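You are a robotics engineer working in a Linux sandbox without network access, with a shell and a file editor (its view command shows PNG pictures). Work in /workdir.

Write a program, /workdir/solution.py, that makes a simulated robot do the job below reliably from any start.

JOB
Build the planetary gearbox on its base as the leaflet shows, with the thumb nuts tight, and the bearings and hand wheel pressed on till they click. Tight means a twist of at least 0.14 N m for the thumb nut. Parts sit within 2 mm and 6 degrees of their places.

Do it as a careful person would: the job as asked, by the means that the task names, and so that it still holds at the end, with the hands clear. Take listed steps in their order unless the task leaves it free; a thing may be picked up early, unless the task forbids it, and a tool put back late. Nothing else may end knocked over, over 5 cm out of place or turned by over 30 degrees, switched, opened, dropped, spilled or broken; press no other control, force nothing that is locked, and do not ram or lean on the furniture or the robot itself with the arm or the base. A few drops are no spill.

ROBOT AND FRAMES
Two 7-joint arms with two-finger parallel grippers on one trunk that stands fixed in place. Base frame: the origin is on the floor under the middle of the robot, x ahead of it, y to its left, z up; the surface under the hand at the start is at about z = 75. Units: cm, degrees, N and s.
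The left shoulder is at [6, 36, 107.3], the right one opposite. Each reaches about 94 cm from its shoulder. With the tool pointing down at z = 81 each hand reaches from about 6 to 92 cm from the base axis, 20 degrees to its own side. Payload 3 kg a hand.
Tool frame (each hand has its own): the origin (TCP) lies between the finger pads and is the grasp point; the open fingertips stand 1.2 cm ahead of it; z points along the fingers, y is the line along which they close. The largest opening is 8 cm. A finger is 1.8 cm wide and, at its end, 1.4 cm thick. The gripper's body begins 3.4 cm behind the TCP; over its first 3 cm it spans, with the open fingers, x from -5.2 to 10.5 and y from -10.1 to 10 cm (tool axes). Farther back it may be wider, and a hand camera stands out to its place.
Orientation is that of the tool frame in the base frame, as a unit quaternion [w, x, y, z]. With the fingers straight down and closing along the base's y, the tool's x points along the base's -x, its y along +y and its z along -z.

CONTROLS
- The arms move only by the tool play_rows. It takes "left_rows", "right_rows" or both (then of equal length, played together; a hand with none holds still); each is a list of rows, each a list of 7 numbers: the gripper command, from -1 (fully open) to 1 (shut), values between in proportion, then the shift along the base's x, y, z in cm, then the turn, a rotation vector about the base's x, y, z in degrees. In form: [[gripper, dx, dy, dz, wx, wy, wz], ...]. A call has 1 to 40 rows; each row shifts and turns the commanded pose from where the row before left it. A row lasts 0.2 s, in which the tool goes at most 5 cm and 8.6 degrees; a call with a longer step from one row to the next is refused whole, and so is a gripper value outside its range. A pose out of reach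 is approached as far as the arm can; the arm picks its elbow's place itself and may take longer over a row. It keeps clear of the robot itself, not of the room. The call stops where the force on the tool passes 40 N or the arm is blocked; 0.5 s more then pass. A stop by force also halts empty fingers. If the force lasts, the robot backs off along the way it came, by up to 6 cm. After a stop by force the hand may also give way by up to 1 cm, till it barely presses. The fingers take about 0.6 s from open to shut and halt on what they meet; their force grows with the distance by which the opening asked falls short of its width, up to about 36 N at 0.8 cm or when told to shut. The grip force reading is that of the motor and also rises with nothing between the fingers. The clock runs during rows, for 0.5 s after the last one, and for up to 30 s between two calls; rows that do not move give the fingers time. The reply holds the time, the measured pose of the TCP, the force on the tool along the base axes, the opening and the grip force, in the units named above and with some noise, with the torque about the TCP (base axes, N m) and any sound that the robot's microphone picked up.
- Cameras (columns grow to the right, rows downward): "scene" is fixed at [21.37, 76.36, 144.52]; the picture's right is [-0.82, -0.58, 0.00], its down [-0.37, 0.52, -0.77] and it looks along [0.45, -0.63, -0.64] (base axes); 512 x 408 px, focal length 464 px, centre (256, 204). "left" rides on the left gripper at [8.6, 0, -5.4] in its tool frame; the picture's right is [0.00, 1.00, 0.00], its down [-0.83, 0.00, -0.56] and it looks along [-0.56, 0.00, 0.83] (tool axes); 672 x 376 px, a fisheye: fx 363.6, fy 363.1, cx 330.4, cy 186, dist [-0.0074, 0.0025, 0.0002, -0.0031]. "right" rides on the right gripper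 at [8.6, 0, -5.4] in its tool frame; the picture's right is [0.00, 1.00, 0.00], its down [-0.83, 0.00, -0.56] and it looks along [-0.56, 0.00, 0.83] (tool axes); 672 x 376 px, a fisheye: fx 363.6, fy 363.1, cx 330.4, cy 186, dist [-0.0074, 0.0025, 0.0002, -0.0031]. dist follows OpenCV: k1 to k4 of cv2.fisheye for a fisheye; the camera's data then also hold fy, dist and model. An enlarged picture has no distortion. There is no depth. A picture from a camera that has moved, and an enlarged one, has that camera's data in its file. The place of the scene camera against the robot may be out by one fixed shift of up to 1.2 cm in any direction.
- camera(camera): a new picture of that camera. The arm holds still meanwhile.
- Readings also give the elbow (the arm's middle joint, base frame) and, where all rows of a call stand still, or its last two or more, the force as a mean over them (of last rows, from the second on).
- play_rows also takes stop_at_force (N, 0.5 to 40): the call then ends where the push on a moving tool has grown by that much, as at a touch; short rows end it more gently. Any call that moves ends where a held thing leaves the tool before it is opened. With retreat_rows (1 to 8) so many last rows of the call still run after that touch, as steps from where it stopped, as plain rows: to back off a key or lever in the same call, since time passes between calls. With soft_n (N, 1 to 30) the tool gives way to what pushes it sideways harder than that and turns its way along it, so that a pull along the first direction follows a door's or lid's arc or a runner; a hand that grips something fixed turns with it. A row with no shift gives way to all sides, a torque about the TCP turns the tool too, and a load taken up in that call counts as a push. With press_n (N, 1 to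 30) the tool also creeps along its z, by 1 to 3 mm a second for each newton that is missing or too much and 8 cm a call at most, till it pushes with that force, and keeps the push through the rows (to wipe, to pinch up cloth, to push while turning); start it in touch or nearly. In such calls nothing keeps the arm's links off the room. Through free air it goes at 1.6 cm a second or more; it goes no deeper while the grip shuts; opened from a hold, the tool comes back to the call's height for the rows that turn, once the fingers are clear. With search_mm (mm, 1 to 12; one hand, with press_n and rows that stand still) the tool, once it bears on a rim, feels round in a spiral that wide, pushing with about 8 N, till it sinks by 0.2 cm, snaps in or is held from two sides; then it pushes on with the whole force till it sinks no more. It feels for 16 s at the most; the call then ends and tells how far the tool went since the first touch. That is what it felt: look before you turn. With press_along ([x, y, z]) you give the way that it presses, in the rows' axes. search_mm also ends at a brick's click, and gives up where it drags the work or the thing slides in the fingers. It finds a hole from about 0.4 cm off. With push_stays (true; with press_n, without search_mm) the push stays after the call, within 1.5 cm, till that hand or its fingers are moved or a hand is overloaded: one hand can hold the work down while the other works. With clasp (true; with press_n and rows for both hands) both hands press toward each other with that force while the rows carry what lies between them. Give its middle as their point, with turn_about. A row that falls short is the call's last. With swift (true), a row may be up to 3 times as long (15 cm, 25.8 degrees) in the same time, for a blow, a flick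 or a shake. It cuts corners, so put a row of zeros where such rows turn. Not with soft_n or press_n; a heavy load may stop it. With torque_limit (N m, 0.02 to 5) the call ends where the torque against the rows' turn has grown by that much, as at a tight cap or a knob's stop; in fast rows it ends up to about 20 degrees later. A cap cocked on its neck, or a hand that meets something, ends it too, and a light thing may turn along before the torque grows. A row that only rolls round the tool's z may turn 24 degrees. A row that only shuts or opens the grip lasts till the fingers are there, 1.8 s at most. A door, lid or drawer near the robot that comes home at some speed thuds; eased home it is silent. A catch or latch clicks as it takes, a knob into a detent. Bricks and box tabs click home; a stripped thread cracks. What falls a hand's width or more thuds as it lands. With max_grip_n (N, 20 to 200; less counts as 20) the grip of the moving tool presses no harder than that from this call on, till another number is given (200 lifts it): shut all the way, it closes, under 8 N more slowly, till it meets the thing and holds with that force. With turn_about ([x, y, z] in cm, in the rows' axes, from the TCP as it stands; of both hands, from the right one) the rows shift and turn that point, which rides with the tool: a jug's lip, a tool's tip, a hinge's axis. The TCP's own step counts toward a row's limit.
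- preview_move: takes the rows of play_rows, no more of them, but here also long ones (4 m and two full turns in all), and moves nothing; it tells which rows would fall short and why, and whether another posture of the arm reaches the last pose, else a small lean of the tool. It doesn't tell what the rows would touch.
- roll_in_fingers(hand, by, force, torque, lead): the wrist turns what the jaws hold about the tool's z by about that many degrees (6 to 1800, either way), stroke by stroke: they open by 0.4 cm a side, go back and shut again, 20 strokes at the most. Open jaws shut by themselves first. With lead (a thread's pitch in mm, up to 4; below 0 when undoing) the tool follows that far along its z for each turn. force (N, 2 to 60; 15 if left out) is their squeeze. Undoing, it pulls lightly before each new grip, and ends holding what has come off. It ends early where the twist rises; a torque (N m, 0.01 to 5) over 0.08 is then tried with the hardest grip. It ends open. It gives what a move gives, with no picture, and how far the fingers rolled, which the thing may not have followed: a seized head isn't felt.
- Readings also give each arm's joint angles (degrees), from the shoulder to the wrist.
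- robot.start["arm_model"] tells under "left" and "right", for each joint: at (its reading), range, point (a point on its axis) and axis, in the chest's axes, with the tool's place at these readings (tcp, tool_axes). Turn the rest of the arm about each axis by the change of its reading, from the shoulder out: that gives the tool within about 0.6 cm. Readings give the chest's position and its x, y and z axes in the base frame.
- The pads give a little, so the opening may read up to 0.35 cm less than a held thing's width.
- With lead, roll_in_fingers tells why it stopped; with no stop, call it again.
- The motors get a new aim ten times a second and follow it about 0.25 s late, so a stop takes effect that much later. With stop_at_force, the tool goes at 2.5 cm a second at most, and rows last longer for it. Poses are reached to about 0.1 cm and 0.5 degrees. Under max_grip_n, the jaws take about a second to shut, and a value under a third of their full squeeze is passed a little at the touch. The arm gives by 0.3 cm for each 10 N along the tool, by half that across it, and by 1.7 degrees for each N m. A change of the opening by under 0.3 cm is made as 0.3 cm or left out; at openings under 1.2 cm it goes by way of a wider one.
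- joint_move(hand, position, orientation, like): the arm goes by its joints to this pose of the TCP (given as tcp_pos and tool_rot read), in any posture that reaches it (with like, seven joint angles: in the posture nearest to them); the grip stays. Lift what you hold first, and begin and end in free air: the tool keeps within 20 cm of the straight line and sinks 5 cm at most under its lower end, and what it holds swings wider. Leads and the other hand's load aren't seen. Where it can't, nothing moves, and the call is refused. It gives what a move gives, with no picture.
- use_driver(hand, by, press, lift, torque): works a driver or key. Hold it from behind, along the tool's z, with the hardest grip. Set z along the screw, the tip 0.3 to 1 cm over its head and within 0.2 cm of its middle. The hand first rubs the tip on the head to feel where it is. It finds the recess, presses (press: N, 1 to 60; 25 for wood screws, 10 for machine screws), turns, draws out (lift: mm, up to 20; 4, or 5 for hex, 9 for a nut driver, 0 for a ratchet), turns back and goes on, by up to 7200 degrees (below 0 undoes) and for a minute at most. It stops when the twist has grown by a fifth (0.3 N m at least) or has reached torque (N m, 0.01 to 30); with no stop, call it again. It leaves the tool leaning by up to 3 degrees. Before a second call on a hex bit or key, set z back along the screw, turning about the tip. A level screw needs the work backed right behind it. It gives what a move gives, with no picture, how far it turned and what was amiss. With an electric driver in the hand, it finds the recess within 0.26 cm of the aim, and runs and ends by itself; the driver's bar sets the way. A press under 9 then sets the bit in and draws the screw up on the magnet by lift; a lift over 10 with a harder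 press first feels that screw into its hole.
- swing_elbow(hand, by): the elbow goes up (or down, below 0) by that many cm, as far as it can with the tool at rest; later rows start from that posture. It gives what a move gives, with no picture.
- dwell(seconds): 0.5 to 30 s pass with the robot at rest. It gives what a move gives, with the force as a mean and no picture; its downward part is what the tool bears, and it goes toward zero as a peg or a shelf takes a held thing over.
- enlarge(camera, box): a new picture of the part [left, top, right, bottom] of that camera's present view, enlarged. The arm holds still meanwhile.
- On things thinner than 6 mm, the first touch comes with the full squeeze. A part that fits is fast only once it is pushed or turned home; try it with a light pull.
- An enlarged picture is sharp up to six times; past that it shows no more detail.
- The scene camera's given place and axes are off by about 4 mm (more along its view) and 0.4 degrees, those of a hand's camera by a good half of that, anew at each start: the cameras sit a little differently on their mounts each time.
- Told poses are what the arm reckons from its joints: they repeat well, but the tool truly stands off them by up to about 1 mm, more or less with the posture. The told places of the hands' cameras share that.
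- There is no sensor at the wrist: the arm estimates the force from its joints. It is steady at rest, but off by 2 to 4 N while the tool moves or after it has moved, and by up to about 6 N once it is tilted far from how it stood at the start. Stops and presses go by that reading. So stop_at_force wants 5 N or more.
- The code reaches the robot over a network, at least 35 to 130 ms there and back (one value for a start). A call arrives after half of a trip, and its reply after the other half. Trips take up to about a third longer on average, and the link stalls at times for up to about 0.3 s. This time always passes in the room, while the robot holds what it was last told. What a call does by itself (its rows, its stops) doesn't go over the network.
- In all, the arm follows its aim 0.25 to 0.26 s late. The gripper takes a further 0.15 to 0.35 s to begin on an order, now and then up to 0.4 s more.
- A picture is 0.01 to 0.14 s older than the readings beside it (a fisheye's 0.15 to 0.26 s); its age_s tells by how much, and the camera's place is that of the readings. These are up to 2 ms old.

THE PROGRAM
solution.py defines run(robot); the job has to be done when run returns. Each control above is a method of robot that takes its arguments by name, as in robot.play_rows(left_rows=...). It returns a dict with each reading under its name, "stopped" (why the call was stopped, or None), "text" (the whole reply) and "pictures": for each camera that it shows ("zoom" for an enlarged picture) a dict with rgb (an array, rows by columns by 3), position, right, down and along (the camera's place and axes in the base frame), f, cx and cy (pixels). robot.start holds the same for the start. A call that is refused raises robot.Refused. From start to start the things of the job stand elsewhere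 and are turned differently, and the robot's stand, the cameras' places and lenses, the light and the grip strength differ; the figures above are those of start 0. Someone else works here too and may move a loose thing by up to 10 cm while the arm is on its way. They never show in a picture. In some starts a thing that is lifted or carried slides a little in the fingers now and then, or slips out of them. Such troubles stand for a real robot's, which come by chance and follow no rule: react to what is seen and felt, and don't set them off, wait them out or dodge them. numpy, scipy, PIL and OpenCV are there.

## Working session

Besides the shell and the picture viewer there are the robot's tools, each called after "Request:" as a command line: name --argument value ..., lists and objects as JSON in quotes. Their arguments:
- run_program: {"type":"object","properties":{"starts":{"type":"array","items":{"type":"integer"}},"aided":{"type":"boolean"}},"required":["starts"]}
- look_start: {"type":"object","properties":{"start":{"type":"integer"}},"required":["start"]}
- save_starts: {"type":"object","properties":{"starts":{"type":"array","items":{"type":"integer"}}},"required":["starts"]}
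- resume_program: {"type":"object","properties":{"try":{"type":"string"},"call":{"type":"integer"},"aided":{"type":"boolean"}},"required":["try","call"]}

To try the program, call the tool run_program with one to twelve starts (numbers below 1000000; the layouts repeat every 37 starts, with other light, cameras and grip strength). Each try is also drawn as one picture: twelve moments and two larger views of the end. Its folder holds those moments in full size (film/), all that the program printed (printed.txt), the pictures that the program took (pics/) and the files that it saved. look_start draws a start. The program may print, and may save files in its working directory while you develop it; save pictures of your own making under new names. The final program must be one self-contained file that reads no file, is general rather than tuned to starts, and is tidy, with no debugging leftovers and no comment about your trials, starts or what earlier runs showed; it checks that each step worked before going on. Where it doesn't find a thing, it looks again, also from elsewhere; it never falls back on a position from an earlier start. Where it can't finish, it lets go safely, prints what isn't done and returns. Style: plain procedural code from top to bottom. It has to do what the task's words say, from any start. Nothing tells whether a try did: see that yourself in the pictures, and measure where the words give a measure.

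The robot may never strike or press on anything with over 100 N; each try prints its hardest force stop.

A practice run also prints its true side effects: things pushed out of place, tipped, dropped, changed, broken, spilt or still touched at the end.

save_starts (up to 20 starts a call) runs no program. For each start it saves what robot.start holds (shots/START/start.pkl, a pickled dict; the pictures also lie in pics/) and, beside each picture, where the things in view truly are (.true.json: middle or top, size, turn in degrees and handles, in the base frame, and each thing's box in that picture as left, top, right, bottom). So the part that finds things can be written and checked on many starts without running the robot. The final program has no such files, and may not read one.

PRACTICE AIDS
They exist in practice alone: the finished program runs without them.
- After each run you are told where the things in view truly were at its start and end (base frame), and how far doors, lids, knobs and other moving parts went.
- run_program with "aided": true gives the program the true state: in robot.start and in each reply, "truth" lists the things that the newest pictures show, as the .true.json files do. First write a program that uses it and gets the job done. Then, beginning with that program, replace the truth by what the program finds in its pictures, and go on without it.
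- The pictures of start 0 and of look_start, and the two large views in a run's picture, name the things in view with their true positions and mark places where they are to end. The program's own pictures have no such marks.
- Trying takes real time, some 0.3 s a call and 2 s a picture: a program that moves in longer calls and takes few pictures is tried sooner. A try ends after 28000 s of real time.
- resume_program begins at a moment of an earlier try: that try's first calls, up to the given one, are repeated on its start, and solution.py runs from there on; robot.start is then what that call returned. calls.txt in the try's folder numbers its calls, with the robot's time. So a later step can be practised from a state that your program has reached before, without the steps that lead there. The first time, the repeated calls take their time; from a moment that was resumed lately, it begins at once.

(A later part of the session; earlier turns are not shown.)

```bash
cd /workdir && cat src/g_handle.py
```

```text
NEARBY = np.array([[0, 0, 0], [0, 1, 0], [0, -1, 0], [1.6, 0, 0], [-1.6, 0, 0]])


def measure_part(job, hand, part, span):
    """Measures a lying part from where the hand is, within `span` of where it is thought to be."""
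    view, others = look(job, hand, middle_of(part), radius_of(part) + span), neighbours(job, part)
    turns = (-10, -5, 0, 5, 10) if part["kind"] in SYMMETRY else (0,)
    seen = best_fit(view, search(view, part, others, span, turns), others, 0.1 * NEARBY, rise=0.03)
    if span > 0.5:
        seen = likeliest_turn(view, seen, others)
    if seen["score"] < 0.45:
        job.stale = True
        raise Setback(f"the {part['kind']} is not where it was")
    part.update(seen)


def measure_held(job, hand):
    """Measures how the held thing sits in the fingers; it may have slid in them."""
    held, axes = held_part(job, hand), tool_pose(job, hand)[1]
    view = look(job, hand, middle_of(held) - 0.2 * UP, radius_of(held) + 0.5)
    aside = 0.11 * NEARBY @ axes.T
    shifts = [shift - slide * UP for slide in (0, 0.25, 0.5, -0.25, 0.75, 1.0) for shift in aside[:3 if slide else 5]]
    seen = best_fit(view, held, neighbours(job, held), shifts, rise=0.15, tilt=2)
    if seen["score"] < 0.4:
        rest(job, hand)
        raise Setback(f"the {held['kind']} does not show clearly in the fingers")
    if held["kind"] == "sun gear":
        # Of the turns at which the teeth look alike, it has the one that lays its square flat on the pads.
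        seen["R"] = min((seen["R"] @ turn(angle) for angle in range(0, 360, 40)),
                        key=lambda R: abs(wrap(bearing_of(R[:, 0]) - bearing_of(axes[:, 1]), 90)))
    if convincing(seen):
        take_hold(job, hand, seen)


def tool_place(part, grip, yaw):
    return fingertips(part, grip, yaw) - TIP * tool_axes(yaw, grip.lean)[:, 2]


def find_grip(job, hand, part, goal, leans):
    """The best grip; where the part lies cramped, one that may brush past a rim or a lead."""
    return plan_grip(job, hand, part, goal, leans) or plan_grip(job, hand, part, goal, leans, -0.25)


def pick_up(job, hand, part, goal, grip):
    """Takes the part with about the given grip, which a closer look may change."""
    arm, width = job.arms[hand], GRIPS[part["kind"]][0]
    call_on(job, hand)
    travel(job, hand, [*part["p"][:2], CRUISE], grip.take_yaw, grip.lean)
    measure_part(job, hand, part, 0.9)
    grip = find_grip(job, hand, part, goal, sorted({grip.lean, 0.7 * grip.lean, np.clip(1.15 * grip.lean, -43, 12)}))
    if not grip:
        raise Setback(f"there is no room to grip the {part['kind']}")
    set_jaws(job, hand, width + 0.9)
    place = tool_place(part, grip, grip.take_yaw)
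    travel(job, hand, place + (height_of(part) - grip.height + 0.8) * UP, grip.take_yaw, grip.lean, arm.p[2])
    before = yaw_of(part)
    measure_part(job, hand, part, 0.3)
    yaw = grip.take_yaw + wrap(yaw_of(part) - before)
    place = tool_place(part, grip, yaw)
    glide(job, hand, [*place[:2], arm.p[2] - 0.3], yaw, grip.lean, pace=0.3)
    if not glide(job, hand, place, pace=0.3, stop_at_force=9) and arm.p[2] > place[2] + 0.25:
        raise Setback(f"the fingers met something beside the {part['kind']}")
    if abs(set_jaws(job, hand, 0) - width + 0.15) > 0.4:
        set_jaws(job, hand, width + 0.9)
        raise Setback(f"the fingers did not close on the {part['kind']}")
    off_middle = (tool_pose(job, hand)[0] - part["p"]) @ arm.R[:, 1]
    take_hold(job, hand, part | dict(p=part["p"] + off_middle * arm.R[:, 1]))
    arm.grip, arm.tries = grip, 0
    job.loose = [other for other in job.loose if other is not part]
    if part["kind"] == "output carrier" and not job.stands:
        job.stands.append(thing("stand", part["p"]))
    glide(job, hand, place + 3 * UP, pace=1.0)
    rest(job, hand)
    measure_held(job, hand)


def hold_pose(job, hand, goal):
    """The place and yaw of the tool that bring the held thing to the goal."""
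    held, grip = job.arms[hand].held, job.arms[hand].grip
    yaw = grip.put_yaw
    if held["kind"] in SYMMETRY:
        yaw += min(wrap(like_yaws(goal) - bearing_of(tool_axes(yaw, grip.lean) @ held["R"][:, 0])), key=abs)
    return goal["p"] - tool_axes(yaw, grip.lean) @ held["p"], yaw


def aim_at(job, hand, goal):
    """Chooses the yaw at which the hand, gripping as it does, puts its part at the goal. Tells whether there is one."""
    arm = job.arms[hand]
    points = obstacles(job, goal["p"] + arm.grip.height * UP, None)
    _, room, yaw = best_approach(job, hand, goal, arm.grip, points, 0.45, arm.grip.put_yaw)
    arm.grip.put_yaw = yaw if room > 0 else arm.grip.put_yaw
    return room > 0


def carry_to(job, hand, goal, above=0.0, **options):
    place, yaw = hold_pose(job, hand, goal)
    return glide(job, hand, place + above * UP, yaw, job.arms[hand].grip.lean, **options)


def miss(job, hand, goal):
    return held_part(job, hand)["p"] - goal["p"]


def safe_height(job, hand):
    """A height of the tool at which it and what it holds pass over the gearbox."""
    arm = job.arms[hand]
    top = max(part["p"][2] + height_of(part) for part in (job.base, *job.stack))
    hang = arm.held["p"][2] + radius_of(arm.held) * np.sin(np.radians(abs(arm.grip.lean))) if arm.held else 0
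    return top + 1.2 + max(TIP, hang)


def let_go(job, hand):
    """Opens the fingers a little and draws them up. Gives the thing where it was left."""
    arm = job.arms[hand]
    part, arm.held = held_part(job, hand), None
    set_jaws(job, hand, max(GRIPS[part["kind"]][0] + 0.45, 1.3))
    glide(job, hand, arm.p + 1.2 * UP, pace=0.4)
    glide(job, hand, [*arm.p[:2], max(86.0, arm.p[2] + 1)], pace=2.0)
    return part


def set_down(job, hand, spot):
    place, yaw = hold_pose(job, hand, spot)
    travel(job, hand, place + 2 * UP, yaw, job.arms[hand].grip.lean, safe_height(job, hand))
    try:
        measure_held(job, hand)
    except Setback:
        if not job.arms[hand].held:
            raise
    carry_to(job, hand, spot, 0.6, pace=0.5, stop_at_force=9)
    carry_to(job, hand, spot, 0.0, pace=0.12, stop_at_force=7)
    part = let_go(job, hand)
    job.loose.append(thing(part["kind"], [*part["p"][:2], spot["p"][2]], yaw_of(part)))


def put_away(job, hand):
    """Sets the held part down on a free spot."""
    for spot in free_spots(job, held_part(job, hand), (hands_for(job, job.base["p"], 200)[0], hand)):
        if aim_at(job, hand, spot):
            return set_down(job, hand, spot)
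    raise Setback("there is no free spot to set a part down")


def hands_for(job, place, farthest):
    """The hands that have the place within that distance of their shoulder, the nearer first."""
    return sorted((hand for hand in SIDES if distance_from(job, hand, place) < farthest), key=lambda h: distance_from(job, h, place))


def plan_ferry(job, part, goal, builders, leans):
    """A hand, a spot and a grip to bring the part to where a builder can take it on to its goal, or None."""
    without = SimpleNamespace(**vars(job) | dict(loose=[other for other in job.loose if other is not part]))
    for builder in builders:
        for hand in hands_for(job, part["p"], 94):
            for spot in free_spots(job, part, (builder, hand)):
                grip = find_grip(job, hand, part, spot, LARGE_LEANS)
                if grip and plan_grip(without, builder, thing(part["kind"], spot["p"], grip.put_yaw - grip.turn), goal, leans):
                    return hand, spot, grip


def fetch(job, goal):
    """Gets a part for the goal into a hand that can put it there, and gives that hand."""
    hand = holder(job)
    if hand:
        job.arms[hand].tries += 1
        if job.arms[hand].tries < 3 and aim_at(job, hand, goal):
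            return hand
        put_away(job, hand)
    for leans, farthest in ((SMALL_LEANS, 83), (SMALL_LEANS, 83), (LARGE_LEANS, 88), (LARGE_LEANS, 88)):
        builders = hands_for(job, goal["p"], farthest)
        parts = [part for part in job.loose if part["kind"] == goal["kind"]]
        if not builders or not parts:
            continue
        parts.sort(key=lambda part: distance_from(job, builders[0], part["p"]))
        for hand in builders:
            for part in parts:
                grip = plan_grip(job, hand, part, goal, leans)
                if grip:
                    pick_up(job, hand, part, goal, grip)
                    return hand
        ferry = plan_ferry(job, parts[0], goal, builders, leans)
        if ferry:
            hand, spot, grip = ferry
            pick_up(job, hand, parts[0], spot, grip)
            set_down(job, hand, spot)
    job.dropped = True
    raise Setback(f"no {goal['kind']} is to be had")
```

```bash
cd /workdir && cat src/h_build.py; cat tools/dbg.py; cat tools/mk.sh tools/sum.sh
```

```text
# The leaflet's steps. Per step: the part; the height of its underside on the base where it first meets what guides it,
# where it is let go, and where it is home; and the twist (degrees) that helps it in.
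STEPS = [("bearing", 1.9, 1.58, 1.37, 0), ("output carrier", 2.3, 1.46, 1.43, 3),
         *[("planet", 4.45, 3.36, 3.33, 3)] * 3, ("ring gear", 8.9, 3.36, 3.35, 0.5), ("sun gear", 4.57, 3.36, 3.34, 6),
         ("upper carrier", 5.65, 4.62, 4.6, 6), ("spacer ring", 8.9, 4.56, 4.55, 0.5),
         *[("planet", 6.72, 5.64, 5.61, 3)] * 3, ("ring gear", 8.9, 5.66, 5.67, 0.5), ("input gear", 6.85, 5.64, 5.6, 6),
         ("cover", 9.75, 6.86, 6.86, 0.5), ("bearing", 9.75, 7.56, 7.36, 0),
         *[("thumb nut", 8.9, 8.48, 7.87, 0)] * 3, ("hand wheel", 9.75, 8.7, 8.5, 0)]
TURNING = ("output carrier", "upper carrier", "planet", "sun gear", "input gear")
FASTENED = ("bearing", "thumb nut", "hand wheel")
PITCH, STROKE, NUT_GAP = 0.1, 240, 2.9


def last_of(job, *kinds):
    return [part for part in job.stack if part["kind"] in kinds][-1]


def seat_of(job, number):
    """Where the middle of the underside of that step's part is when it is home."""
    kind, _, _, height, _ = STEPS[number]
    place = job.base["p"]
    if kind == "thumb nut":
        place = place + toward(yaw_of(job.base) + 120 * number, STUD_RING)
    if kind == "planet":
        carrier = last_of(job, "output carrier", "upper carrier")
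        place = carrier["p"] + toward(yaw_of(carrier) + 120 * number, PIN_RING)
    return np.array([*place[:2], job.base["p"][2] + height])


def goal_of(job):
    """The pose in which to let go of the next part, from how the base and the gears on it stand."""
    kind, _, height, home, _ = STEPS[len(job.stack)]
    first_stud, place = yaw_of(job.base), seat_of(job, len(job.stack)) + (height - home) * UP
    if kind == "output carrier":
        return thing(kind, place, first_stud + 5)
    if kind == "upper carrier":
        # Of the four ways onto the sun's square, those with the pins near the studs leave room to grip the planets.
        square = yaw_of(last_of(job, "sun gear"))
        return thing(kind, place, square) | dict(turns=[a for a in (0, 90, 180, 270) if abs(wrap(square + a - first_stud, 120)) < 32])
    if kind == "planet":
        # A planet rolls in the ring: it turns back by twice the carrier's angle.
        carrier = last_of(job, "output carrier", "upper carrier")
        return thing(kind, place, first_stud - 2 * (yaw_of(carrier) - first_stud))
    if kind in ("sun gear", "input gear"):
        planets = [part for part in job.stack if part["kind"] == "planet"][-3:]
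        phases = [2 * bearing_of(planet["p"] - place) - yaw_of(planet) for planet in planets]
        return thing(kind, place, np.degrees(np.angle(np.exp(9j * np.radians(phases)).sum())) / 9) | dict(turns=range(0, 360, 40))
    return thing(kind, place, first_stud) | dict(centred=kind == "thumb nut")


def look_at_base(job, hand):
    """Measures the base from where the hand is, and gives the picture."""
    top = job.stack[-1]["p"][2] + 1 if job.stack else job.base["p"][2] + 2
    view = look(job, hand, np.array([*job.base["p"][:2], top]), 5.2)
    base = fit([view], job.base, job.stack + view["carried"], rise=0.1, reach=0.3)
    if base["score"] < 0.6:
        base = max(base, find_base(job, view, 2, range(-27, 28, 3)), key=lambda seen: seen["score"])
    if base["score"] < 0.45:
        job.stale = job.base_lost = True
        raise Setback("the base is not where it was")
    shift_base(job, base)
    return view


def follow_carrier(job, view):
    """Planets hide their carrier's pins, so they have to tell whether it has turned."""
    carrier, axis = last_of(job, "output carrier", "upper carrier"), job.base["p"]
    planets = [part for part in job.stack if part["kind"] == "planet" and part["p"][2] > carrier["p"][2]]
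    for planet in planets:
        shifts = [(turn(angle) - np.eye(3)) @ (planet["p"] - axis) for angle in (0, 7, -7, 14, -14, 21, -21)]
        seen = best_fit(view, planet, neighbours(job, planet) + view["carried"], shifts, slide=0.1, rise=0.02)
        angle = wrap(bearing_of(seen["p"] - axis) - yaw_of(carrier), 120)
        if convincing(seen):
            planet.update(seen)
            carrier["R"] = turn(angle * (abs(angle) > 4)) @ carrier["R"]


def look_at_stack(job, hand):
    """Measures the base, and the parts on top that are free to turn."""
    view = look_at_base(job, hand)
    if any(part["kind"] == "planet" for part in job.stack[-2:]):
        follow_carrier(job, view)
    for part in job.stack[-5:]:
        if part["kind"] in TURNING:
            seen = fit([view], part, neighbours(job, part) + view["carried"], slide=0.1, rise=0.02)
            if convincing(seen):
                part.update(seen)
    return view


def viewing_yaw(job, yaw):
    """The nearest yaw at which no stud stands between the camera and the gears."""
    from_gap = wrap(yaw - yaw_of(job.base), 120)
    return yaw - from_gap + np.clip(from_gap, -25, 25)


def base_spot(job, hand):
    """The nearest place for the base at which the hand reaches all its studs and it is clear of other things."""
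    things = np.vstack([job.clutter, *map(surface_of, job.trays + job.loose)])
    spots = [job.base["p"] + toward(angle, length) for angle in range(120, 241, 10) for length in np.arange(0, 12, 0.5)]
    return min(spots, key=lambda spot: np.linalg.norm(spot - job.base["p"]) + 5 * max(distance_from(job, hand, spot) - 75.2, 0)
               + 8 * max(job.front + 7 - spot[0], 0) + max(8.6 - np.linalg.norm((things - spot)[:, :2], axis=1).min(), 0) ** 2)


def hover(job, hand, side=0):
    """Brings the empty hand to where it sees the gearbox."""
    yaw = viewing_yaw(job, outward_yaw(job, hand, job.base["p"]) + side)
    call_on(job, hand)
    travel(job, hand, job.base["p"] + 13.5 * UP + toward(yaw, -1), yaw)
    if job.now[hand + "_gripper_width"] < 4.5:
        set_jaws(job, hand, 5)


def draw_base_in(job):
    """Pulls the base by a stud to where a hand reaches straight down on all of it."""
    hand = hands_for(job, job.base["p"], 200)[0]
    arm = job.arms[hand]
    goal = base_spot(job, hand)
    if np.linalg.norm(goal - job.base["p"]) < 1:
        return
    hover(job, hand)
    look_at_base(job, hand)
    way = goal - job.base["p"]
    angle = bearing_of(way) + wrap(yaw_of(job.base) - bearing_of(way), 120)
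    stud = job.base["p"] + toward(angle, STUD_RING)
    tips = min(max([5.6] + [part["p"][2] + height_of(part) + 0.2 - stud[2] for part in job.stack]), 8.4)
    set_jaws(job, hand, 3)
    travel(job, hand, stud + 12 * UP, wrap(angle - 180))
    if not glide(job, hand, stud + (tips + TIP) * UP, pace=0.5, stop_at_force=9) or set_jaws(job, hand, 0) < 0.2:
        set_jaws(job, hand, 3)
        raise Setback("the fingers did not close on a stud")
    start, job.stale = arm.p, True
    glide(job, hand, start + way, pace=0.5, stop_at_force=20)
    shift_base(job, job.base | dict(p=job.base["p"] + (arm.p - start) * [1, 1, 0]))
    set_jaws(job, hand, 3)
    hover(job, hand)
    look_at_base(job, hand)


def line_up(job, hand):
    """Brings the held part to rest right over what guides it. Gives its goal as last measured."""
    _, entry, height, _, _ = STEPS[len(job.stack)]
    place, yaw = hold_pose(job, hand, goal_of(job))
    level = safe_height(job, hand)
    travel(job, hand, [*place[:2], level], viewing_yaw(job, yaw), job.arms[hand].grip.lean, level)
    look_at_stack(job, hand)
    measure_held(job, hand)
    if not aim_at(job, hand, goal_of(job)):
        raise Setback("there is no room for the fingers on the gearbox")
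    carry_to(job, hand, goal_of(job), miss(job, hand, goal_of(job))[2])
    carry_to(job, hand, goal_of(job), entry - height + 0.6, pace=0.8, stop_at_force=12)
    rest(job, hand)
    look_at_base(job, hand)
    measure_held(job, hand)
    goal = goal_of(job)
    for _ in range(3):
        carry_to(job, hand, goal, entry - height + 0.35, pace=1.2)
        carry_to(job, hand, goal, entry - height + 0.2, pace=0.08)
        rest(job, hand)
        if np.linalg.norm(miss(job, hand, goal)[:2]) < 0.03:
            break
    return goal


def wiggle(job, hand, radius, twist):
    """A small circle of the tool, with a twist to and fro."""
    phase = np.linspace(0, 4 * np.pi, 25)
    swell = np.minimum(1, np.minimum(phase, phase[::-1]) / 1.5)[:, None]
    path = swell * np.column_stack([radius * np.cos(phase), radius * np.sin(phase), np.zeros((25, 3)), twist * np.sin(1.5 * phase)])
    if play(job, hand, np.diff(path, axis=0))["stopped"]:
        rest(job, hand)


def insert(job, hand, goal):
    """Lowers the held part to its goal, and works it in where it sticks."""
    for radius in (0.08, 0.14, 0.2, None):
        carry_to(job, hand, goal, pace=0.08 if miss(job, hand, goal)[2] < 2 else 0.16, stop_at_force=14)
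        if miss(job, hand, goal)[2] > 0.15:
            measure_held(job, hand)
        short = miss(job, hand, goal)[2]
        if short < 0.15:
            return
        if radius:
            carry_to(job, hand, goal, max(short - 0.3, 0), pace=0.15)
            wiggle(job, hand, radius, STEPS[len(job.stack)][4])
    raise Setback(f"the {goal['kind']} did not go in")


def measure_seat(job, hand):
    """The newest part as it shows at or over its place; `high` is how far above home it is."""
    part = job.stack[-1]
    view, others = look_at_stack(job, hand), neighbours(job, part)
    seat = seat_of(job, len(job.stack) - 1)
    shifts = [*np.outer((0, 0.3, 0.6, 0.9, 1.2), UP), *0.1 * NEARBY[1:]]
    seen = best_fit(view, thing(part["kind"], seat, yaw_of(part)), others, shifts, slide=0.04, rise=0.3, tilt=1)
    return seen | dict(high=seen["p"][2] - seat[2])


def settle(job, seen):
    """Notes that the newest part is home."""
    place = [*seen["p"][:2], seat_of(job, len(job.stack) - 1)[2]]
    job.stack[-1].update(thing(seen["kind"], place, yaw_of(seen)), home=True)
    job.clicked = False


def press_home(job, hand, part):
    """Pushes the part straight down with the fingertips till it clicks."""
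    arm = job.arms[hand]
    # Shut fingers bear on the first bearing's near side and on the wheel; the input shaft needs a gap between them.
    opening, offset = (0, 0.65) if len(job.stack) == 1 else (1.3 * (part["kind"] == "bearing"), 0)
    outward = outward_yaw(job, hand, part["p"])
    yaw = outward + wrap(yaw_of(job.base) + 180 - outward, 120)
    place = np.array([*job.base["p"][:2], part["p"][2] + height_of(part) + TIP]) - toward(yaw, offset)
    set_jaws(job, hand, opening)
    travel(job, hand, place + 0.5 * UP, yaw, 0, max(arm.p[2], 86))
    start, side = force_on(job, hand), np.zeros(2)
    for depth in (0.7, 0.4, *[0.2] * 12):
        reply = play(job, hand, [[*side / 2, -depth / 2, 0, 0, 0]] * 2 + [[0] * 6] * 2)
        if reply["stopped"] or job.clicked:
            break
        side = (force_on(job, hand) - start)[:2] * 0.015
    rest(job, hand)
    glide(job, hand, [*arm.p[:2], max(86.0, place[2] + 2)], pace=1.5)
    if not job.clicked:
        raise Setback(f"the {part['kind']} did not click")


def twist_after(job, hand, by):
    """Turns clockwise, and gives the twist (N m) that is read against it."""
    spin(job, hand, -by)
    return job.now[hand + "_moment"][2]


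def grip_nut(job, hand, firmly):
    """A firm grip also bears down on the nut, so that the base does not turn along."""
    if set_jaws(job, hand, 0 if firmly else 1.75) < 1.85:
        set_jaws(job, hand, NUT_GAP)
        raise Setback("the fingers did not close on the thumb nut")
    if firmly:
        glide(job, hand, job.arms[hand].p - 0.35 * UP)


def free_nut(job, hand, place, yaw):
    """Opens the fingers and brings them back for the next stroke."""
    set_jaws(job, hand, NUT_GAP)
    if job.arms[hand].p[2] < place[2] - 0.1:
        glide(job, hand, place)
    spin(job, hand, yaw - job.arms[hand].yaw)


def twist_borne(job, hand, place, yaw):
    """The twist at which the fingers slip on the nut: the mean reading over small turns, less that of open fingers."""
    idle = np.mean([twist_after(job, hand, 6) for _ in range(5)])
    grip_nut(job, hand, True)
    loaded = np.mean([twist_after(job, hand, by) for by in (10, 5, 5, 5, 5)])
    free_nut(job, hand, place, yaw)
    return loaded - idle


def tighten(job, hand, nut):
    """Runs the nut most of the way down, then turns it on bit by bit till it twice bears the twist of a tight one."""
    arm, seat = job.arms[hand], seat_of(job, len(job.stack) - 1)
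    place, yaw = seat + (0.8 + TIP) * UP, outward_yaw(job, hand, seat) + YAW_RANGE[hand][1] - 10
    set_jaws(job, hand, NUT_GAP)
    travel(job, hand, place + 2 * UP, yaw, 0, arm.p[2])
    if not glide(job, hand, place, pace=0.3, stop_at_force=9):
        raise Setback("the fingers met something beside the thumb nut")
    idle = [twist_after(job, hand, 3) for _ in range(4)]
    for _ in range(int((min(nut["p"][2] - seat[2], 0.6) - 0.1) / PITCH * 360 / STROKE)):
        grip_nut(job, hand, False)
        idle.append(twist_after(job, hand, STROKE))
        free_nut(job, hand, place, yaw)
    for _ in range(8):
        grip_nut(job, hand, True)
        risen = any(twist_after(job, hand, STROKE / 6) > np.mean(idle) + 0.14 for _ in range(6))
        free_nut(job, hand, place, yaw)
        if risen and all(twist_borne(job, hand, place, yaw) > 0.15 for _ in range(2)):
            rest(job, hand)
            return glide(job, hand, [*arm.p[:2], CRUISE], pace=1.0)
    raise Setback("the thumb nut did not get tight")


def place_next(job):
    """Fetches the next part and puts it on."""
    hand = fetch(job, goal_of(job))
    arm, goal = job.arms[hand], line_up(job, hand)
    insert(job, hand, goal)
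    if goal["kind"] == "thumb nut":
        carry_to(job, hand, goal, -0.15, pace=0.08)
        spin(job, hand, -60)
        rest(job, hand)
    job.stack.append(let_go(job, hand) | dict(home=False))
    if goal["kind"] not in FASTENED:
        travel(job, hand, arm.p, viewing_yaw(job, arm.yaw), arm.lean, arm.p[2])
        seen = measure_seat(job, hand)
        if convincing(seen) and seen["high"] < 0.2:
            settle(job, seen)


def inspect(job, hand):
    """The newest part at its best, seen from as many sides as it takes."""
    sightings = []
    for side in (0, -90, 90):
        hover(job, hand, side)
        sightings.append(measure_seat(job, hand))
        if convincing(sightings[-1]):
            break
    return max(sightings, key=lambda seen: seen["score"])


def bring_home(job):
    """Makes the newest part fast. One that does not sit at its place counts as loose again."""
    hand, part = hands_for(job, job.base["p"], 200)[0], job.stack[-1]
    seen = inspect(job, hand)
    if seen["score"] < 0.5 or seen["high"] > (0.85 if part["kind"] in FASTENED else 0.2):
        job.stack.pop()
        job.stale = seen["score"] < 0.5
        job.loose += [] if job.stale else [seen]
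        raise Setback(f"the {part['kind']} does not sit at its place")
    part.update(seen)
    if part["kind"] == "thumb nut":
        tighten(job, hand, part)
    elif part["kind"] in FASTENED:
        press_home(job, hand, part)
    if part["kind"] in FASTENED:
        seen = inspect(job, hand)
        if part["kind"] == "thumb nut" and convincing(seen) and seen["high"] > 0.2:
            raise Setback("the thumb nut is not down on the cover")
    settle(job, seen)
    job.base_near = distance_from(job, hand, job.base["p"]) < 76.5


def next_move(job):
    """Does the next thing that the job needs."""
    uncalibrated = [hand for hand in ("right", "left") if not job.arms[hand].calibrated]
    if job.dropped:
        # What has left the fingers may have fallen into its place.
        job.dropped = job.stale = False
        job.stack.append(goal_of(job) | dict(home=False))
    elif job.stale:
        survey(job)
    elif uncalibrated:
        calibrate(job, uncalibrated[0])
        job.stale = len(uncalibrated) == 1
    elif not job.base_near and holder(job):
        put_away(job, holder(job))
    elif not job.base_near:
        draw_base_in(job)
        job.base_near = True
    elif job.stack and not job.stack[-1]["home"]:
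        bring_home(job)
    else:
        place_next(job)


def back_off(job):
    """Lifts the hands straight out of the work."""
    for hand, arm in job.arms.items():
        rest(job, hand)
        if arm.p[2] < CRUISE:
            glide(job, hand, within_reach(job, hand, np.array([*arm.p[:2], CRUISE]), arm.yaw, arm.lean), pace=1.0)


def steps_done(job):
    return sum(part["home"] for part in job.stack)


def attempt(job, action, *arguments):
    """Tells whether the action went through without a setback."""
    try:
        action(job, *arguments)
        return True
    except (Setback, job.robot.Refused) as reason:
        print("Setback:", reason)
        return False


def build(job):
    setbacks = [0] * (len(STEPS) + 1)
    while steps_done(job) < len(STEPS) and max(setbacks) < 10:
        if not attempt(job, next_move):
            setbacks[steps_done(job)] += 1
            job.stale |= setbacks[steps_done(job)] % 3 == 0 and not holder(job)
            attempt(job, back_off)
    if holder(job):
        attempt(job, put_away, holder(job))
    for hand in SIDES:
        attempt(job, park, hand)
    missing = [step[0] for step in STEPS[steps_done(job):]]
    print("Not fitted: " + ", ".join(missing) if missing else "The gearbox is built.")


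def run(robot):
    build(new_job(robot))


import pickle,base64,zlib,time as _time,sys as _sys
_J=[None]; _last={}; _t0=_time.time(); STOP_AFTER=[99]
_print=print; _log=open('log.txt','w')
def print(*a,**k):
    _print(*a,**k,file=_log,flush=True)
    if a and str(a[0]).startswith(('Setback','Not fitted','The gearbox')): _print(*a)
def show(view,parts,others=(),label=''):
    im=(255*(view['rgb'][:,:,::-1]/255)**0.75).astype(np.uint8).copy()
    for k,part in enumerate(parts):
        e=visible_edges(view,part,backdrop(view,[*others,*parts[:k],*parts[k+1:]]))
        for p,t in zip(e['pixel'],e['tag']):
            cv2.circle(im,tuple((p*8).round().astype(int)),8,[(0,0,255),(255,0,255),(255,255,0),(0,255,0)][t[2]],-1,cv2.LINE_AA,3)
    cv2.putText(im,label,(4,660),0,0.6,(0,255,255),2)
    name=f'dbg_{_J[0].robot.n:04d}'; cv2.imwrite(name+'.jpg',im,[1,85]); return name
def pp(part):
    return f"{part['kind']} {part['p'].round(2)} yaw {yaw_of(part):.1f} tilt {np.degrees(part['R'][:2,2]).round(1)} s {part.get('score',0):.2f}"
def st(job,tag,h):
    r=job.now; a=job.arms[h]; p,R=tool_pose(job,h)
    print(f"    [{job.robot.n}] {tag}: p {p} err {(p-a.p).round(2)} F {r[h+'_wrist_force']} M {r[h+'_moment']} w {r[h+'_gripper_width']} t {r['time_s']}")
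def rel(job,part):
    q=(part['p']-job.base['p'])@job.base['R']
    return f"{part['kind']} r {np.hypot(*q[:2]):.3f} a {bearing_of(q):.1f} h {q[2]:.3f} yaw {wrap(yaw_of(part)-yaw_of(job.base),SYMMETRY.get(part['kind'],1)):.1f} tilt {np.degrees(np.linalg.norm(part['R'][:2,2])):.1f} s {part.get('score',0):.2f}"
class Counter:
    def __init__(s,robot,n=0): s._r=robot; s.n=n; s.start=robot.start; s.Refused=robot.Refused
    def __getattr__(s,name):
        f=getattr(s._r,name)
        def g(**k):
            r=f(**k)
            s.n+=1
            extra=[l for l in r.get('text','').split('\n') if l and not l.startswith(('left_','right_','chest','time_s','left joints','right joints','stopped in','stops so far'))]
            if name!='enlarge' and (extra or r.get('stopped')): print(f'    [{s.n}] >>',str(r.get('stopped'))[:130],'|',' / '.join(extra)[:300])
            return r
        return g
def state_of(job): return {k:v for k,v in vars(job).items() if k not in('robot','now')}
def checkpoint(job,name):
    open(f'cp_{job.robot.n:04d}.txt','w').write(base64.b64encode(zlib.compress(pickle.dumps((job.robot.n,state_of(job))))).decode())
    print('=== call',job.robot.n,name,'t',job.now['time_s'],'real %.0f'%(_time.time()-_t0),'cpu %.0f'%_time.process_time())
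def restore(robot,text):
    n,d=pickle.loads(zlib.decompress(base64.b64decode(text)))
    job=SimpleNamespace(robot=Counter(robot,n),now=dict(robot.start),**dict(base_lost=False,dropped=False,clicked=False)|d); _J[0]=job
    return job
def after(name):
    def deco(post):
        if name not in globals(): return
        f=globals()[name]
        def g(*a,**k):
            r=f(*a,**k); post(r,*a,**k); return r
        globals()[name]=g
    return deco
def before(name):
    def deco(pre):
        if name not in globals(): return
        f=globals()[name]
        def g(*a,**k):
            pre(*a,**k); return f(*a,**k)
        globals()[name]=g
    return deco
@after('new_job')
def _(job,robot): job.robot=Counter(robot); _J[0]=job
@after('take_picture')
def _(view,job,hand,*a):
    _last['view']=view
    d={k:v for k,v in state_of(job).items() if k not in('bare','clutter')}
    pickle.dump((view|dict(rgb=cv2.imencode('.jpg',view['rgb'],[1,96,cv2.IMWRITE_JPEG_SAMPLING_FACTOR,cv2.IMWRITE_JPEG_SAMPLING_FACTOR_444])[1],gradients={}),d,{k:v for k,v in job.now.items() if k!='pictures'}),open(f'view_{job.robot.n:04d}.pkl','wb'))
@after('take_stock')
def _(r,job,views):
    print('stock',r,'front',job.front,[pp(t) for t in job.trays],pp(job.base) if job.base else None)
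    print('   ','; '.join(f"{p['kind'][:3]} {p['p'][0]:.1f},{p['p'][1]:.1f},{p['p'][2]:.1f} {p['score']:.2f}" for p in job.loose))
@after('calibrate')
def _(r,job,hand): print('mount',hand,job.arms[hand].mount.round(3))
@before('measure_part')
def _(job,hand,part,*a): _last['part']=dict(part)
@after('measure_part')
def _(r,job,hand,part,*a): print('  located',pp(part),(part['p']-_last['part']['p']).round(2),'%.0f'%wrap(yaw_of(part)-yaw_of(_last['part'])),show(_last['view'],[part],neighbours(job,part)))
@before('measure_held')
def _(job,hand,*a,**k): _last['held']=held_part(job,hand)
@after('measure_held')
def _(r,job,hand,*a,**k):
    h=_last['held']; R=tool_pose(job,hand)[1]; r=held_part(job,hand); d=(r['p']-h['p'])@R
    print('  held',pp(r),'moved',d.round(2),Rotation.from_matrix(R.T@r['R']@h['R'].T@R).as_rotvec(degrees=True).round(1),'w',job.now[hand+'_gripper_width'],show(_last['view'],[r]),'SLID'*int(np.linalg.norm(d)>0.2))
def gg(grip): return ' '.join(f'{k}={np.round(v,2).tolist()}' for k,v in vars(grip).items())
@before('pick_up')
def _(job,hand,part,goal,grip): print('pick',hand,pp(part),'->',goal['p'].round(1),gg(grip))
@after('pick_up')
def _(r,job,hand,*a): print('  grip',gg(job.arms[hand].grip))
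@before('look_at_base')
def _(job,hand,*a,**k): _last['base']=dict(job.base)
@after('look_at_base')
def _(view,job,hand,*a,**k):
    d=job.base['p']-_last['base']['p']
    print('  base',pp(job.base),d.round(2),show(view,[job.base,*job.stack[-5:],*view['carried']],job.stack[:-5]),'BASEMOVED'*int(np.linalg.norm(d)>0.2))
@after('look_at_stack')
def _(view,job,hand,*a,**k):
    t=[p for p in job.stack[-5:] if p['kind'] in TURNING]
    if t: print('     ',' | '.join(rel(job,p)[:3]+rel(job,p)[len(p['kind']):].replace(' tilt',' t') for p in t))
@after('line_up')
def _(goal,job,hand): print('  approach',miss(job,hand,goal).round(3),'F',force_on(job,hand))
@after('wiggle')
def _(r,job,hand,*a): st(job,'wiggled',hand)
@after('insert')
def _(r,job,hand,goal,*a): print('  inserted',miss(job,hand,goal).round(3),'F',force_on(job,hand))
@after('measure_seat')
def _(r,job,hand): print('  SEAT',rel(job,r),'high %.2f'%r['high'])
@after('set_down')
def _(r,job,*a): print('  set down',pp(job.loose[-1]))
@after('twist_borne')
def _(r,job,hand,*a): print('  twist %.2f'%r)
@after('twist_after')
def _(r,job,hand,by): print(' %d:%.2f'%(by,r),end='')
@after('grip_nut')
def _(r,job,hand,f):
    if f: print(' [G %.0f Fz %.1f z %.2f]'%(job.now[hand+'_grip_force'],force_on(job,hand)[2],tool_pose(job,hand)[0][2]),end='')
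@before('free_nut')
def _(job,hand,*a):
    if job.arms[hand].jaws>0.9: print(' [Fz %.1f z %.2f w %.2f]'%(force_on(job,hand)[2],tool_pose(job,hand)[0][2],job.now[hand+'_gripper_width']))
@after('spin')
def _(r,job,hand,by,**k):
    if by<-300: st(job,'spun %d to %.0f G %.0f'%(by,job.arms[hand].yaw,job.now[hand+'_grip_force']),hand)

@before('next_move')
def _(job):
    checkpoint(job,'STEP %d %s'%(steps_done(job),STEPS[steps_done(job)][0]))
@before('back_off')
def _(job):
    checkpoint(job,'BACKOFF'); _last['n']=_last.get('n',0)+1
    if _last['n']>STOP_AFTER[0]: raise SystemExit('stop')
@after('play')
def _(r,job,hand,*a,**k):
    if r['stopped'] or _sys._getframe(2).f_code.co_name in('press_home',): st(job,'play',hand)
#!/bin/bash
cd /workdir; cat src/[a-z]_*.py tools/dbg.py "$@" > solution.py; python3 -m py_compile solution.py
#!/bin/bash
# sum.sh RUN : incidents of each start
for d in /workdir/runs/$1_start*; do echo "--- $(basename $d) $(tail -1 $d/log.txt | cut -c1-100)"; grep -n -E "Setback|SLID|BASEMOVED|  twist|crack|thud" $d/log.txt | sed -E 's/tilt \[[^]]*\]//; s/  +/ /g' | awk '/twist/{t=t" "$NF; next} /BASEMOVED/{match($0,/s [0-9.]+ \[[^]]*\]/); split(substr($0,RSTART,RLENGTH),q,/[][ ]+/); if (q[3]^2+q[4]^2<0.12) next} {print substr($0,1,135)} END{print "   twists" t}' | head -${2:-14}; done
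```

```bash
cd /workdir && grep -n -B6 -A6 ">> .*force" runs/026_start10/log.txt | grep -v "^--$" | cut -c1-260 | grep -n -i -B5 -A5 "passed\|over 40\|54" | head -80
```

```text
1-156-  located upper carrier [ 72.47 -38.04  75.01] yaw -19.9 tilt [ 0. -0.] s 0.84 [ 0.01 -0.02  0.01] -0 dbg_0444
2-157-  held upper carrier [ 72.52 -38.03  78.03] yaw -18.9 tilt [-0.7  0.7] s 0.72 moved [-0.01  0.04 -0.03] [ 0.5 -0.9 -0.9] w 4.38 dbg_0450 
3:158-  grip turn=340 offset=0.69 height=0.54 lean=-24 cost=0.41 take_yaw=-39.8 put_yaw=216.76 rooms=[0.62, 0.13]
4:159-  base base [77.42 11.83 75.02] yaw 96.2 tilt [0. 0.] s 0.75 [-0.06  0.14 -0.02] dbg_0454 
5-160-      pla r 1.605 a -115.6 h 3.318 yaw -9.7 t 0.0 s 0.70 | pla r 1.626 a 6.2 h 3.319 yaw -12.4 t 0.0 s 0.71 | pla r 1.655 a 124.5 h 3.321 yaw -9.3 t 0.0 s 0.72 | sun r 0.032 a 55.1 h 3.341 yaw 140.6 t 0.0 s 0.83
6-161-  held upper carrier [77.44 11.64 85.82] yaw -124.0 tilt [1.  0.8] s 0.71 moved [-0.   -0.14  0.01] [-0.5 -0.3  0.7] w 4.38 dbg_0455 
7-162:    [457] >> stopped in row 6 (right hand): the force on the tool changed by as much as was asked; the commanded pose now lies on the row's lin | 
8-163-    [457] play: p [77.67 11.97 84.66] err [0.03 0.1  1.73] F [-0.6, 1.7, 0.0] M [-0.07, -0.1, -0.13] w 4.38 t 801.0
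9-164-  base base [77.43 11.83 75.01] yaw 96.2 tilt [0. 0.] s 0.70 [ 0.    0.   -0.02] dbg_0460 
10-165-  held upper carrier [77.47 11.88 83.01] yaw -123.4 tilt [1.  0.7] s 0.75 moved [-0.    0.02 -0.02] [ 0.4 -0.  -0.1] w 4.38 dbg_0461 
11:166:    [465] >> stopped in row 2 (right hand): the force on the tool passed its limit at 53 N (the readings are from after the stop); the commande | 
12-167-    [465] play: p [77.83 11.85 84.65] err [ 0.19 -0.05  2.01] F [-5.1, -3.3, 5.9] M [-0.03, -0.02, -0.16] w 4.38 t 810.0
13:168:    [469] >> stopped in row 2 (right hand): the force on the tool passed its limit at 54 N (the readings are from after the stop); the commande | 
14-169-    [469] play: p [77.97 11.85 84.74] err [ 0.33 -0.05  2.1 ] F [-4.4, -3.6, 6.7] M [0.0, 0.01, -0.05] w 4.38 t 818.8
15-170-  approach [3.88e-01 1.00e-03 3.43e+00] F [-8.7 -8.3 36. ]
16:171:    [473] >> stopped in row 2 (right hand): the force on the tool passed its limit at 42 N (the readings are from after the stop); the commande | 
17-172-    [473] play: p [78.07 11.86 84.75] err [ 0.43 -0.04  3.49] F [-1.6, -3.8, 7.1] M [0.08, 0.27, -0.14] w 4.38 t 828.2
18-173-  held upper carrier [77.89 11.82 83.11] yaw -123.3 tilt [-0.5 -0.4] s 0.78 moved [-0.01 -0.   -0.01] [-0.1 -0.1 -0.4] w 4.38 dbg_0475 
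19-174-    [477] wiggled: p [77.68 11.88 84.29] err [ 0.03 -0.02 -0.15] F [-1.1, -0.3, -0.5] M [0.03, -0.05, -0.23] w 4.38 t 838.0
20-175:    [478] >> stopped in row 20 (right hand): the force on the tool changed by as much as was asked; the commanded pose now lies on the row's li | 
21-176-    [478] play: p [77.68 11.96 82.17] err [0.03 0.06 0.91] F [0.3, 0.2, 0.8] M [-0.06, 0.15, -0.06] w 4.38 t 842.5
```

```bash
cd /workdir && for s in 10 18; do echo == $s; grep -n ">>" runs/026_start$s/log.txt | cut -c1-250; done; ls runs/026_start10 | grep -v -E "^(dbg|view|cp)_"
```

```text
== 10
39:    [142] >> None | heard: snap
162:    [457] >> stopped in row 6 (right hand): the force on the tool changed by as much as was asked; the commanded pose now lies on the row's lin | 
166:    [465] >> stopped in row 2 (right hand): the force on the tool passed its limit at 53 N (the readings are from after the stop); the commande | 
168:    [469] >> stopped in row 2 (right hand): the force on the tool passed its limit at 54 N (the readings are from after the stop); the commande | 
171:    [473] >> stopped in row 2 (right hand): the force on the tool passed its limit at 42 N (the readings are from after the stop); the commande | 
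175:    [478] >> stopped in row 20 (right hand): the force on the tool changed by as much as was asked; the commanded pose now lies on the row's li | 
357:    [965] >> None | heard: snap
486:    [1589] >> None | heard: snap
== 18
39:    [140] >> stopped in row 3 (left hand): the force on the tool passed its limit at 40 N (the readings are from after the stop); the commanded | heard: snap
336:    [937] >> None | heard: snap
454:    [1471] >> None | heard: snap
calls.txt
film
film.png
log.txt
pics
printed.txt
solution.py
```

```bash
cd /workdir && sed -n 150,192p runs/026_start10/log.txt | cut -c1-330; sed -n 30,45p runs/026_start18/log.txt | cut -c1-250; cat tools/sheet.py; ls runs/026_start10/dbg_04[5-8]*
```

```text
  held upper carrier [87.49 -5.63 78.4 ] yaw -23.7 tilt [ 0.4 -0.1] s 0.71 moved [-0.02 -0.07  0.01] [ 0.1 -0.5  0.1] w 4.36 dbg_0425 
  grip turn=200 offset=-0.0 height=0.62 lean=-30 cost=0.47 take_yaw=176.26 put_yaw=180.0 rooms=[0.97, 0.9]
  held upper carrier [ 72.5  -37.92  77.07] yaw -20.0 tilt [ 0.7 -0.5] s 0.63 moved [ 0.01 -0.03 -0.03] [ 0.3 -0.   0.3] w 4.36 dbg_0430 
  set down upper carrier [ 72.49 -38.02  75.  ] yaw -20.1 tilt [ 0. -0.] s 0.00
pick right upper carrier [ 72.49 -38.02  75.  ] yaw -20.1 tilt [ 0. -0.] s 0.00 -> [77.5 11.7 79.7] turn=340 offset=0.69 height=0.54 lean=-24 cost=0.41 take_yaw=-40.09 put_yaw=216.76 rooms=[0.64, 0.13]
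  located upper carrier [ 72.46 -38.03  75.  ] yaw -19.8 tilt [ 0. -0.] s 0.91 [-0.02 -0.01 -0.  ] 0 dbg_0439
  located upper carrier [ 72.47 -38.04  75.01] yaw -19.9 tilt [ 0. -0.] s 0.84 [ 0.01 -0.02  0.01] -0 dbg_0444
  held upper carrier [ 72.52 -38.03  78.03] yaw -18.9 tilt [-0.7  0.7] s 0.72 moved [-0.01  0.04 -0.03] [ 0.5 -0.9 -0.9] w 4.38 dbg_0450 
  grip turn=340 offset=0.69 height=0.54 lean=-24 cost=0.41 take_yaw=-39.8 put_yaw=216.76 rooms=[0.62, 0.13]
  base base [77.42 11.83 75.02] yaw 96.2 tilt [0. 0.] s 0.75 [-0.06  0.14 -0.02] dbg_0454 
      pla r 1.605 a -115.6 h 3.318 yaw -9.7 t 0.0 s 0.70 | pla r 1.626 a 6.2 h 3.319 yaw -12.4 t 0.0 s 0.71 | pla r 1.655 a 124.5 h 3.321 yaw -9.3 t 0.0 s 0.72 | sun r 0.032 a 55.1 h 3.341 yaw 140.6 t 0.0 s 0.83
  held upper carrier [77.44 11.64 85.82] yaw -124.0 tilt [1.  0.8] s 0.71 moved [-0.   -0.14  0.01] [-0.5 -0.3  0.7] w 4.38 dbg_0455 
    [457] >> stopped in row 6 (right hand): the force on the tool changed by as much as was asked; the commanded pose now lies on the row's lin | 
    [457] play: p [77.67 11.97 84.66] err [0.03 0.1  1.73] F [-0.6, 1.7, 0.0] M [-0.07, -0.1, -0.13] w 4.38 t 801.0
  base base [77.43 11.83 75.01] yaw 96.2 tilt [0. 0.] s 0.70 [ 0.    0.   -0.02] dbg_0460 
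  held upper carrier [77.47 11.88 83.01] yaw -123.4 tilt [1.  0.7] s 0.75 moved [-0.    0.02 -0.02] [ 0.4 -0.  -0.1] w 4.38 dbg_0461 
    [465] >> stopped in row 2 (right hand): the force on the tool passed its limit at 53 N (the readings are from after the stop); the commande | 
    [465] play: p [77.83 11.85 84.65] err [ 0.19 -0.05  2.01] F [-5.1, -3.3, 5.9] M [-0.03, -0.02, -0.16] w 4.38 t 810.0
    [469] >> stopped in row 2 (right hand): the force on the tool passed its limit at 54 N (the readings are from after the stop); the commande | 
    [469] play: p [77.97 11.85 84.74] err [ 0.33 -0.05  2.1 ] F [-4.4, -3.6, 6.7] M [0.0, 0.01, -0.05] w 4.38 t 818.8
  approach [3.88e-01 1.00e-03 3.43e+00] F [-8.7 -8.3 36. ]
    [473] >> stopped in row 2 (right hand): the force on the tool passed its limit at 42 N (the readings are from after the stop); the commande | 
    [473] play: p [78.07 11.86 84.75] err [ 0.43 -0.04  3.49] F [-1.6, -3.8, 7.1] M [0.08, 0.27, -0.14] w 4.38 t 828.2
  held upper carrier [77.89 11.82 83.11] yaw -123.3 tilt [-0.5 -0.4] s 0.78 moved [-0.01 -0.   -0.01] [-0.1 -0.1 -0.4] w 4.38 dbg_0475 
    [477] wiggled: p [77.68 11.88 84.29] err [ 0.03 -0.02 -0.15] F [-1.1, -0.3, -0.5] M [0.03, -0.05, -0.23] w 4.38 t 838.0
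    [478] >> stopped in row 20 (right hand): the force on the tool changed by as much as was asked; the commanded pose now lies on the row's li | 
    [478] play: p [77.68 11.96 82.17] err [0.03 0.06 0.91] F [0.3, 0.2, 0.8] M [-0.06, 0.15, -0.06] w 4.38 t 842.5
  held upper carrier [77.4 11.8 80.5] yaw -122.7 tilt [1.3 0.7] s 0.83 moved [-0.05  0.    0.02] [ 0.2  0.2 -0.4] w 4.38 dbg_0480 
    [482] wiggled: p [77.64 11.98 81.85] err [-0.04  0.05 -0.02] F [-0.1, 0.2, 0.7] M [-0.05, 0.0, -0.03] w 4.38 t 850.2
  inserted [0.07  0.026 0.073] F [0.6 0.2 2.3]
  base base [77.73 12.07 75.02] yaw 94.8 tilt [0. 0.] s 0.75 [0.3  0.24 0.02] dbg_0489 BASEMOVED
      pla r 1.626 a 6.2 h 3.319 yaw -12.4 t 0.0 s 0.71 | pla r 1.655 a 124.5 h 3.321 yaw -9.3 t 0.0 s 0.72 | sun r 0.032 a 55.1 h 3.341 yaw 140.6 t 0.0 s 0.83 | upp r 0.051 a 167.1 h 4.682 yaw 141.1 t 1.2 s 0.74
  SEAT upper carrier r 0.041 a 163.6 h 4.653 yaw 141.0 tilt 0.2 s 0.78 high 0.05
=== call 489 STEP 8 spacer ring t 858.0 real 1928 cpu 348
pick left spacer ring [86.95 47.09 75.4 ] yaw 116.1 tilt [-0.  0.] s 0.37 -> [77.7 12.1 79.6] turn=0 offset=-0.55 height=0.39 lean=10 cost=0.2 take_yaw=-3.87 put_yaw=-25.23 rooms=[0.56, 0.22]
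  located spacer ring [86.8  47.1  75.42] yaw 116.1 tilt [-0.  0.] s 0.96 [-0.14  0.02  0.02] 0 dbg_0495
  located spacer ring [86.76 47.09 75.44] yaw 116.2 tilt [-0.  0.] s 0.92 [-0.04 -0.01  0.02] 0 dbg_0500
  held spacer ring [86.75 47.01 78.49] yaw 116.2 tilt [0. 0.] s 0.78 moved [ 0.04 -0.07 -0.06] [ 0.   0.  -0.1] w 5.84 dbg_0506 
  grip turn=0 offset=-0.55 height=0.39 lean=10 cost=0.2 take_yaw=-3.87 put_yaw=-25.23 rooms=[0.56, 0.22]
  base base [77.79 11.95 75.04] yaw 94.7 tilt [0. 0.] s 0.79 [ 0.06 -0.12  0.02] dbg_0510 
      pla r 1.626 a 6.2 h 3.319 yaw -12.4 t 0.0 s 0.71 | pla r 1.655 a 124.5 h 3.321 yaw -9.3 t 0.0 s 0.72 | sun r 0.032 a 55.1 h 3.341 yaw 140.6 t 0.0 s 0.83 | upp r 0.054 a -175.5 h 4.606 yaw 141.0 t 0.0 s 0.78
  held spacer ring [77.76 12.07 85.8 ] yaw 95.0 tilt [-0.3 -0.1] s 0.71 moved [0.01 0.06 0.01] [-0. -0. -0.] w 5.84 dbg_0511 
  base base [77.79 11.94 75.03] yaw 94.7 tilt [0. 0.] s 0.79 [-0.01 -0.01 -0.  ] dbg_0515 
  base base [76.72 10.73 75.04] yaw -75.3 tilt [0. 0.] s 0.88 [-0.05 -0.02  0.05] dbg_0128 
  SEAT bearing r 0.016 a -143.8 h 1.497 yaw 0.3 tilt 0.4 s 1.00 high 0.13
    [133] play: p [76.17 10.88 78.62] err [ 0.07 -0.04 -0.48] F [-0.7, 1.1, 3.9] M [-0.13, 0.04, 0.1] w 0.0 t 287.1
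    [134] play: p [76.17 10.88 78.61] err [ 0.07 -0.04 -0.49] F [-2.7, 1.1, 10.4] M [-0.11, 0.06, 0.09] w 0.0 t 288.4
    [135] play: p [76.16 10.88 78.6 ] err [ 0.06 -0.04 -0.5 ] F [-4.8, 1.9, 13.9] M [-0.11, 0.04, 0.09] w 0.0 t 289.8
    [136] play: p [76.16 10.88 78.6 ] err [ 0.06 -0.04 -0.5 ] F [-1.7, 1.2, 16.1] M [-0.11, 0.04, 0.1] w 0.0 t 291.1
    [137] play: p [76.15 10.88 78.59] err [ 0.05 -0.04 -0.51] F [-3.9, 2.0, 19.7] M [-0.12, 0.04, 0.1] w 0.0 t 292.5
    [138] play: p [76.15 10.88 78.58] err [ 0.05 -0.04 -0.52] F [-4.2, 3.4, 22.6] M [-0.13, 0.01, 0.09] w 0.0 t 293.9
    [139] play: p [76.14 10.89 78.57] err [ 0.04 -0.03 -0.53] F [-4.5, 2.6, 25.5] M [-0.13, -0.02, 0.11] w 0.0 t 295.2
    [140] >> stopped in row 3 (left hand): the force on the tool passed its limit at 40 N (the readings are from after the stop); the commanded | heard: snap
    [140] play: p [76.12 10.89 78.5 ] err [ 0.02 -0.03 -0.6 ] F [0.9, -0.3, 1.1] M [-0.01, 0.09, 0.09] w 0.03 t 296.4
  base base [76.74 10.74 75.04] yaw -75.3 tilt [0. 0.] s 0.87 [ 0.02  0.01 -0.01] dbg_0147 
  SEAT bearing r 0.010 a -140.9 h 1.392 yaw 0.3 tilt 0.2 s 1.00 high 0.02
=== call 147 STEP 1 output carrier t 305.4 real 839 cpu 147
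pick left output carrier [79.14 26.2  75.4 ] yaw 111.9 tilt [-0. -0.] s 0.77 -> [76.7 10.7 76.5] turn=55 offset=0.23 height=1.2 lean=7 cost=0.13 take_yaw=46.94 put_yaw=-15.34 rooms=[1.51, 0.33]
  located output carrier [79.09 26.17 75.43] yaw 111.7 tilt [-0. -0.] s 0.91 [-0.05 -0.03  0.03] -0 dbg_0150
import sys,cv2,numpy as np
out=sys.argv[1]; cols=int(sys.argv[2]); sc=float(sys.argv[3]); fs=sys.argv[4:]
ims=[cv2.imread(f) for f in fs]
h=max(i.shape[0] for i in ims); w=max(i.shape[1] for i in ims)
h=int(h*sc);w=int(w*sc)
rows=(len(ims)+cols-1)//cols
S=np.zeros((rows*h,cols*w,3),np.uint8)
for k,(i,f) in enumerate(zip(ims,fs)):
    i=cv2.resize(i,(int(i.shape[1]*sc),int(i.shape[0]*sc)),interpolation=cv2.INTER_AREA if sc<1 else cv2.INTER_CUBIC)
    cv2.putText(i,f.replace('shots/','').replace('/pics/','/').replace('runs/','')[-28:],(3,14),0,0.45,(0,255,255),1)
    S[k//cols*h:k//cols*h+i.shape[0],k%cols*w:k%cols*w+i.shape[1]]=i
cv2.imwrite(out,S)
runs/026_start10/dbg_0450.jpg
runs/026_start10/dbg_0454.jpg
runs/026_start10/dbg_0455.jpg
runs/026_start10/dbg_0460.jpg
runs/026_start10/dbg_0461.jpg
runs/026_start10/dbg_0475.jpg
runs/026_start10/dbg_0480.jpg
runs/026_start10/dbg_0489.jpg
```

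```bash
cd /workdir && python3 tools/sheet.py tmp/s.png 2 0.9 runs/026_start10/dbg_0454.jpg runs/026_start10/dbg_0460.jpg runs/026_start10/dbg_0475.jpg runs/026_start10/dbg_0480.jpg; sed -n 455,480p runs/026_start10/calls.txt | cut -c1-200
```

```text
455 795.9 s enlarge
456 798.7 s play_rows
457 801.0 s play_rows
458 802.0 s dwell
459 803.0 s dwell
460 803.1 s enlarge
461 803.6 s enlarge
462 807.1 s play_rows
463 808.1 s play_rows
464 809.1 s dwell
465 810.0 s play_rows
466 811.0 s dwell
467 817.0 s play_rows
468 818.0 s dwell
469 818.8 s play_rows
470 819.9 s dwell
471 826.2 s play_rows
472 827.2 s dwell
473 828.2 s play_rows
474 829.2 s dwell
475 829.3 s enlarge
476 832.6 s play_rows
477 838.0 s play_rows
478 842.5 s play_rows
479 843.5 s dwell
480 843.6 s enlarge
```

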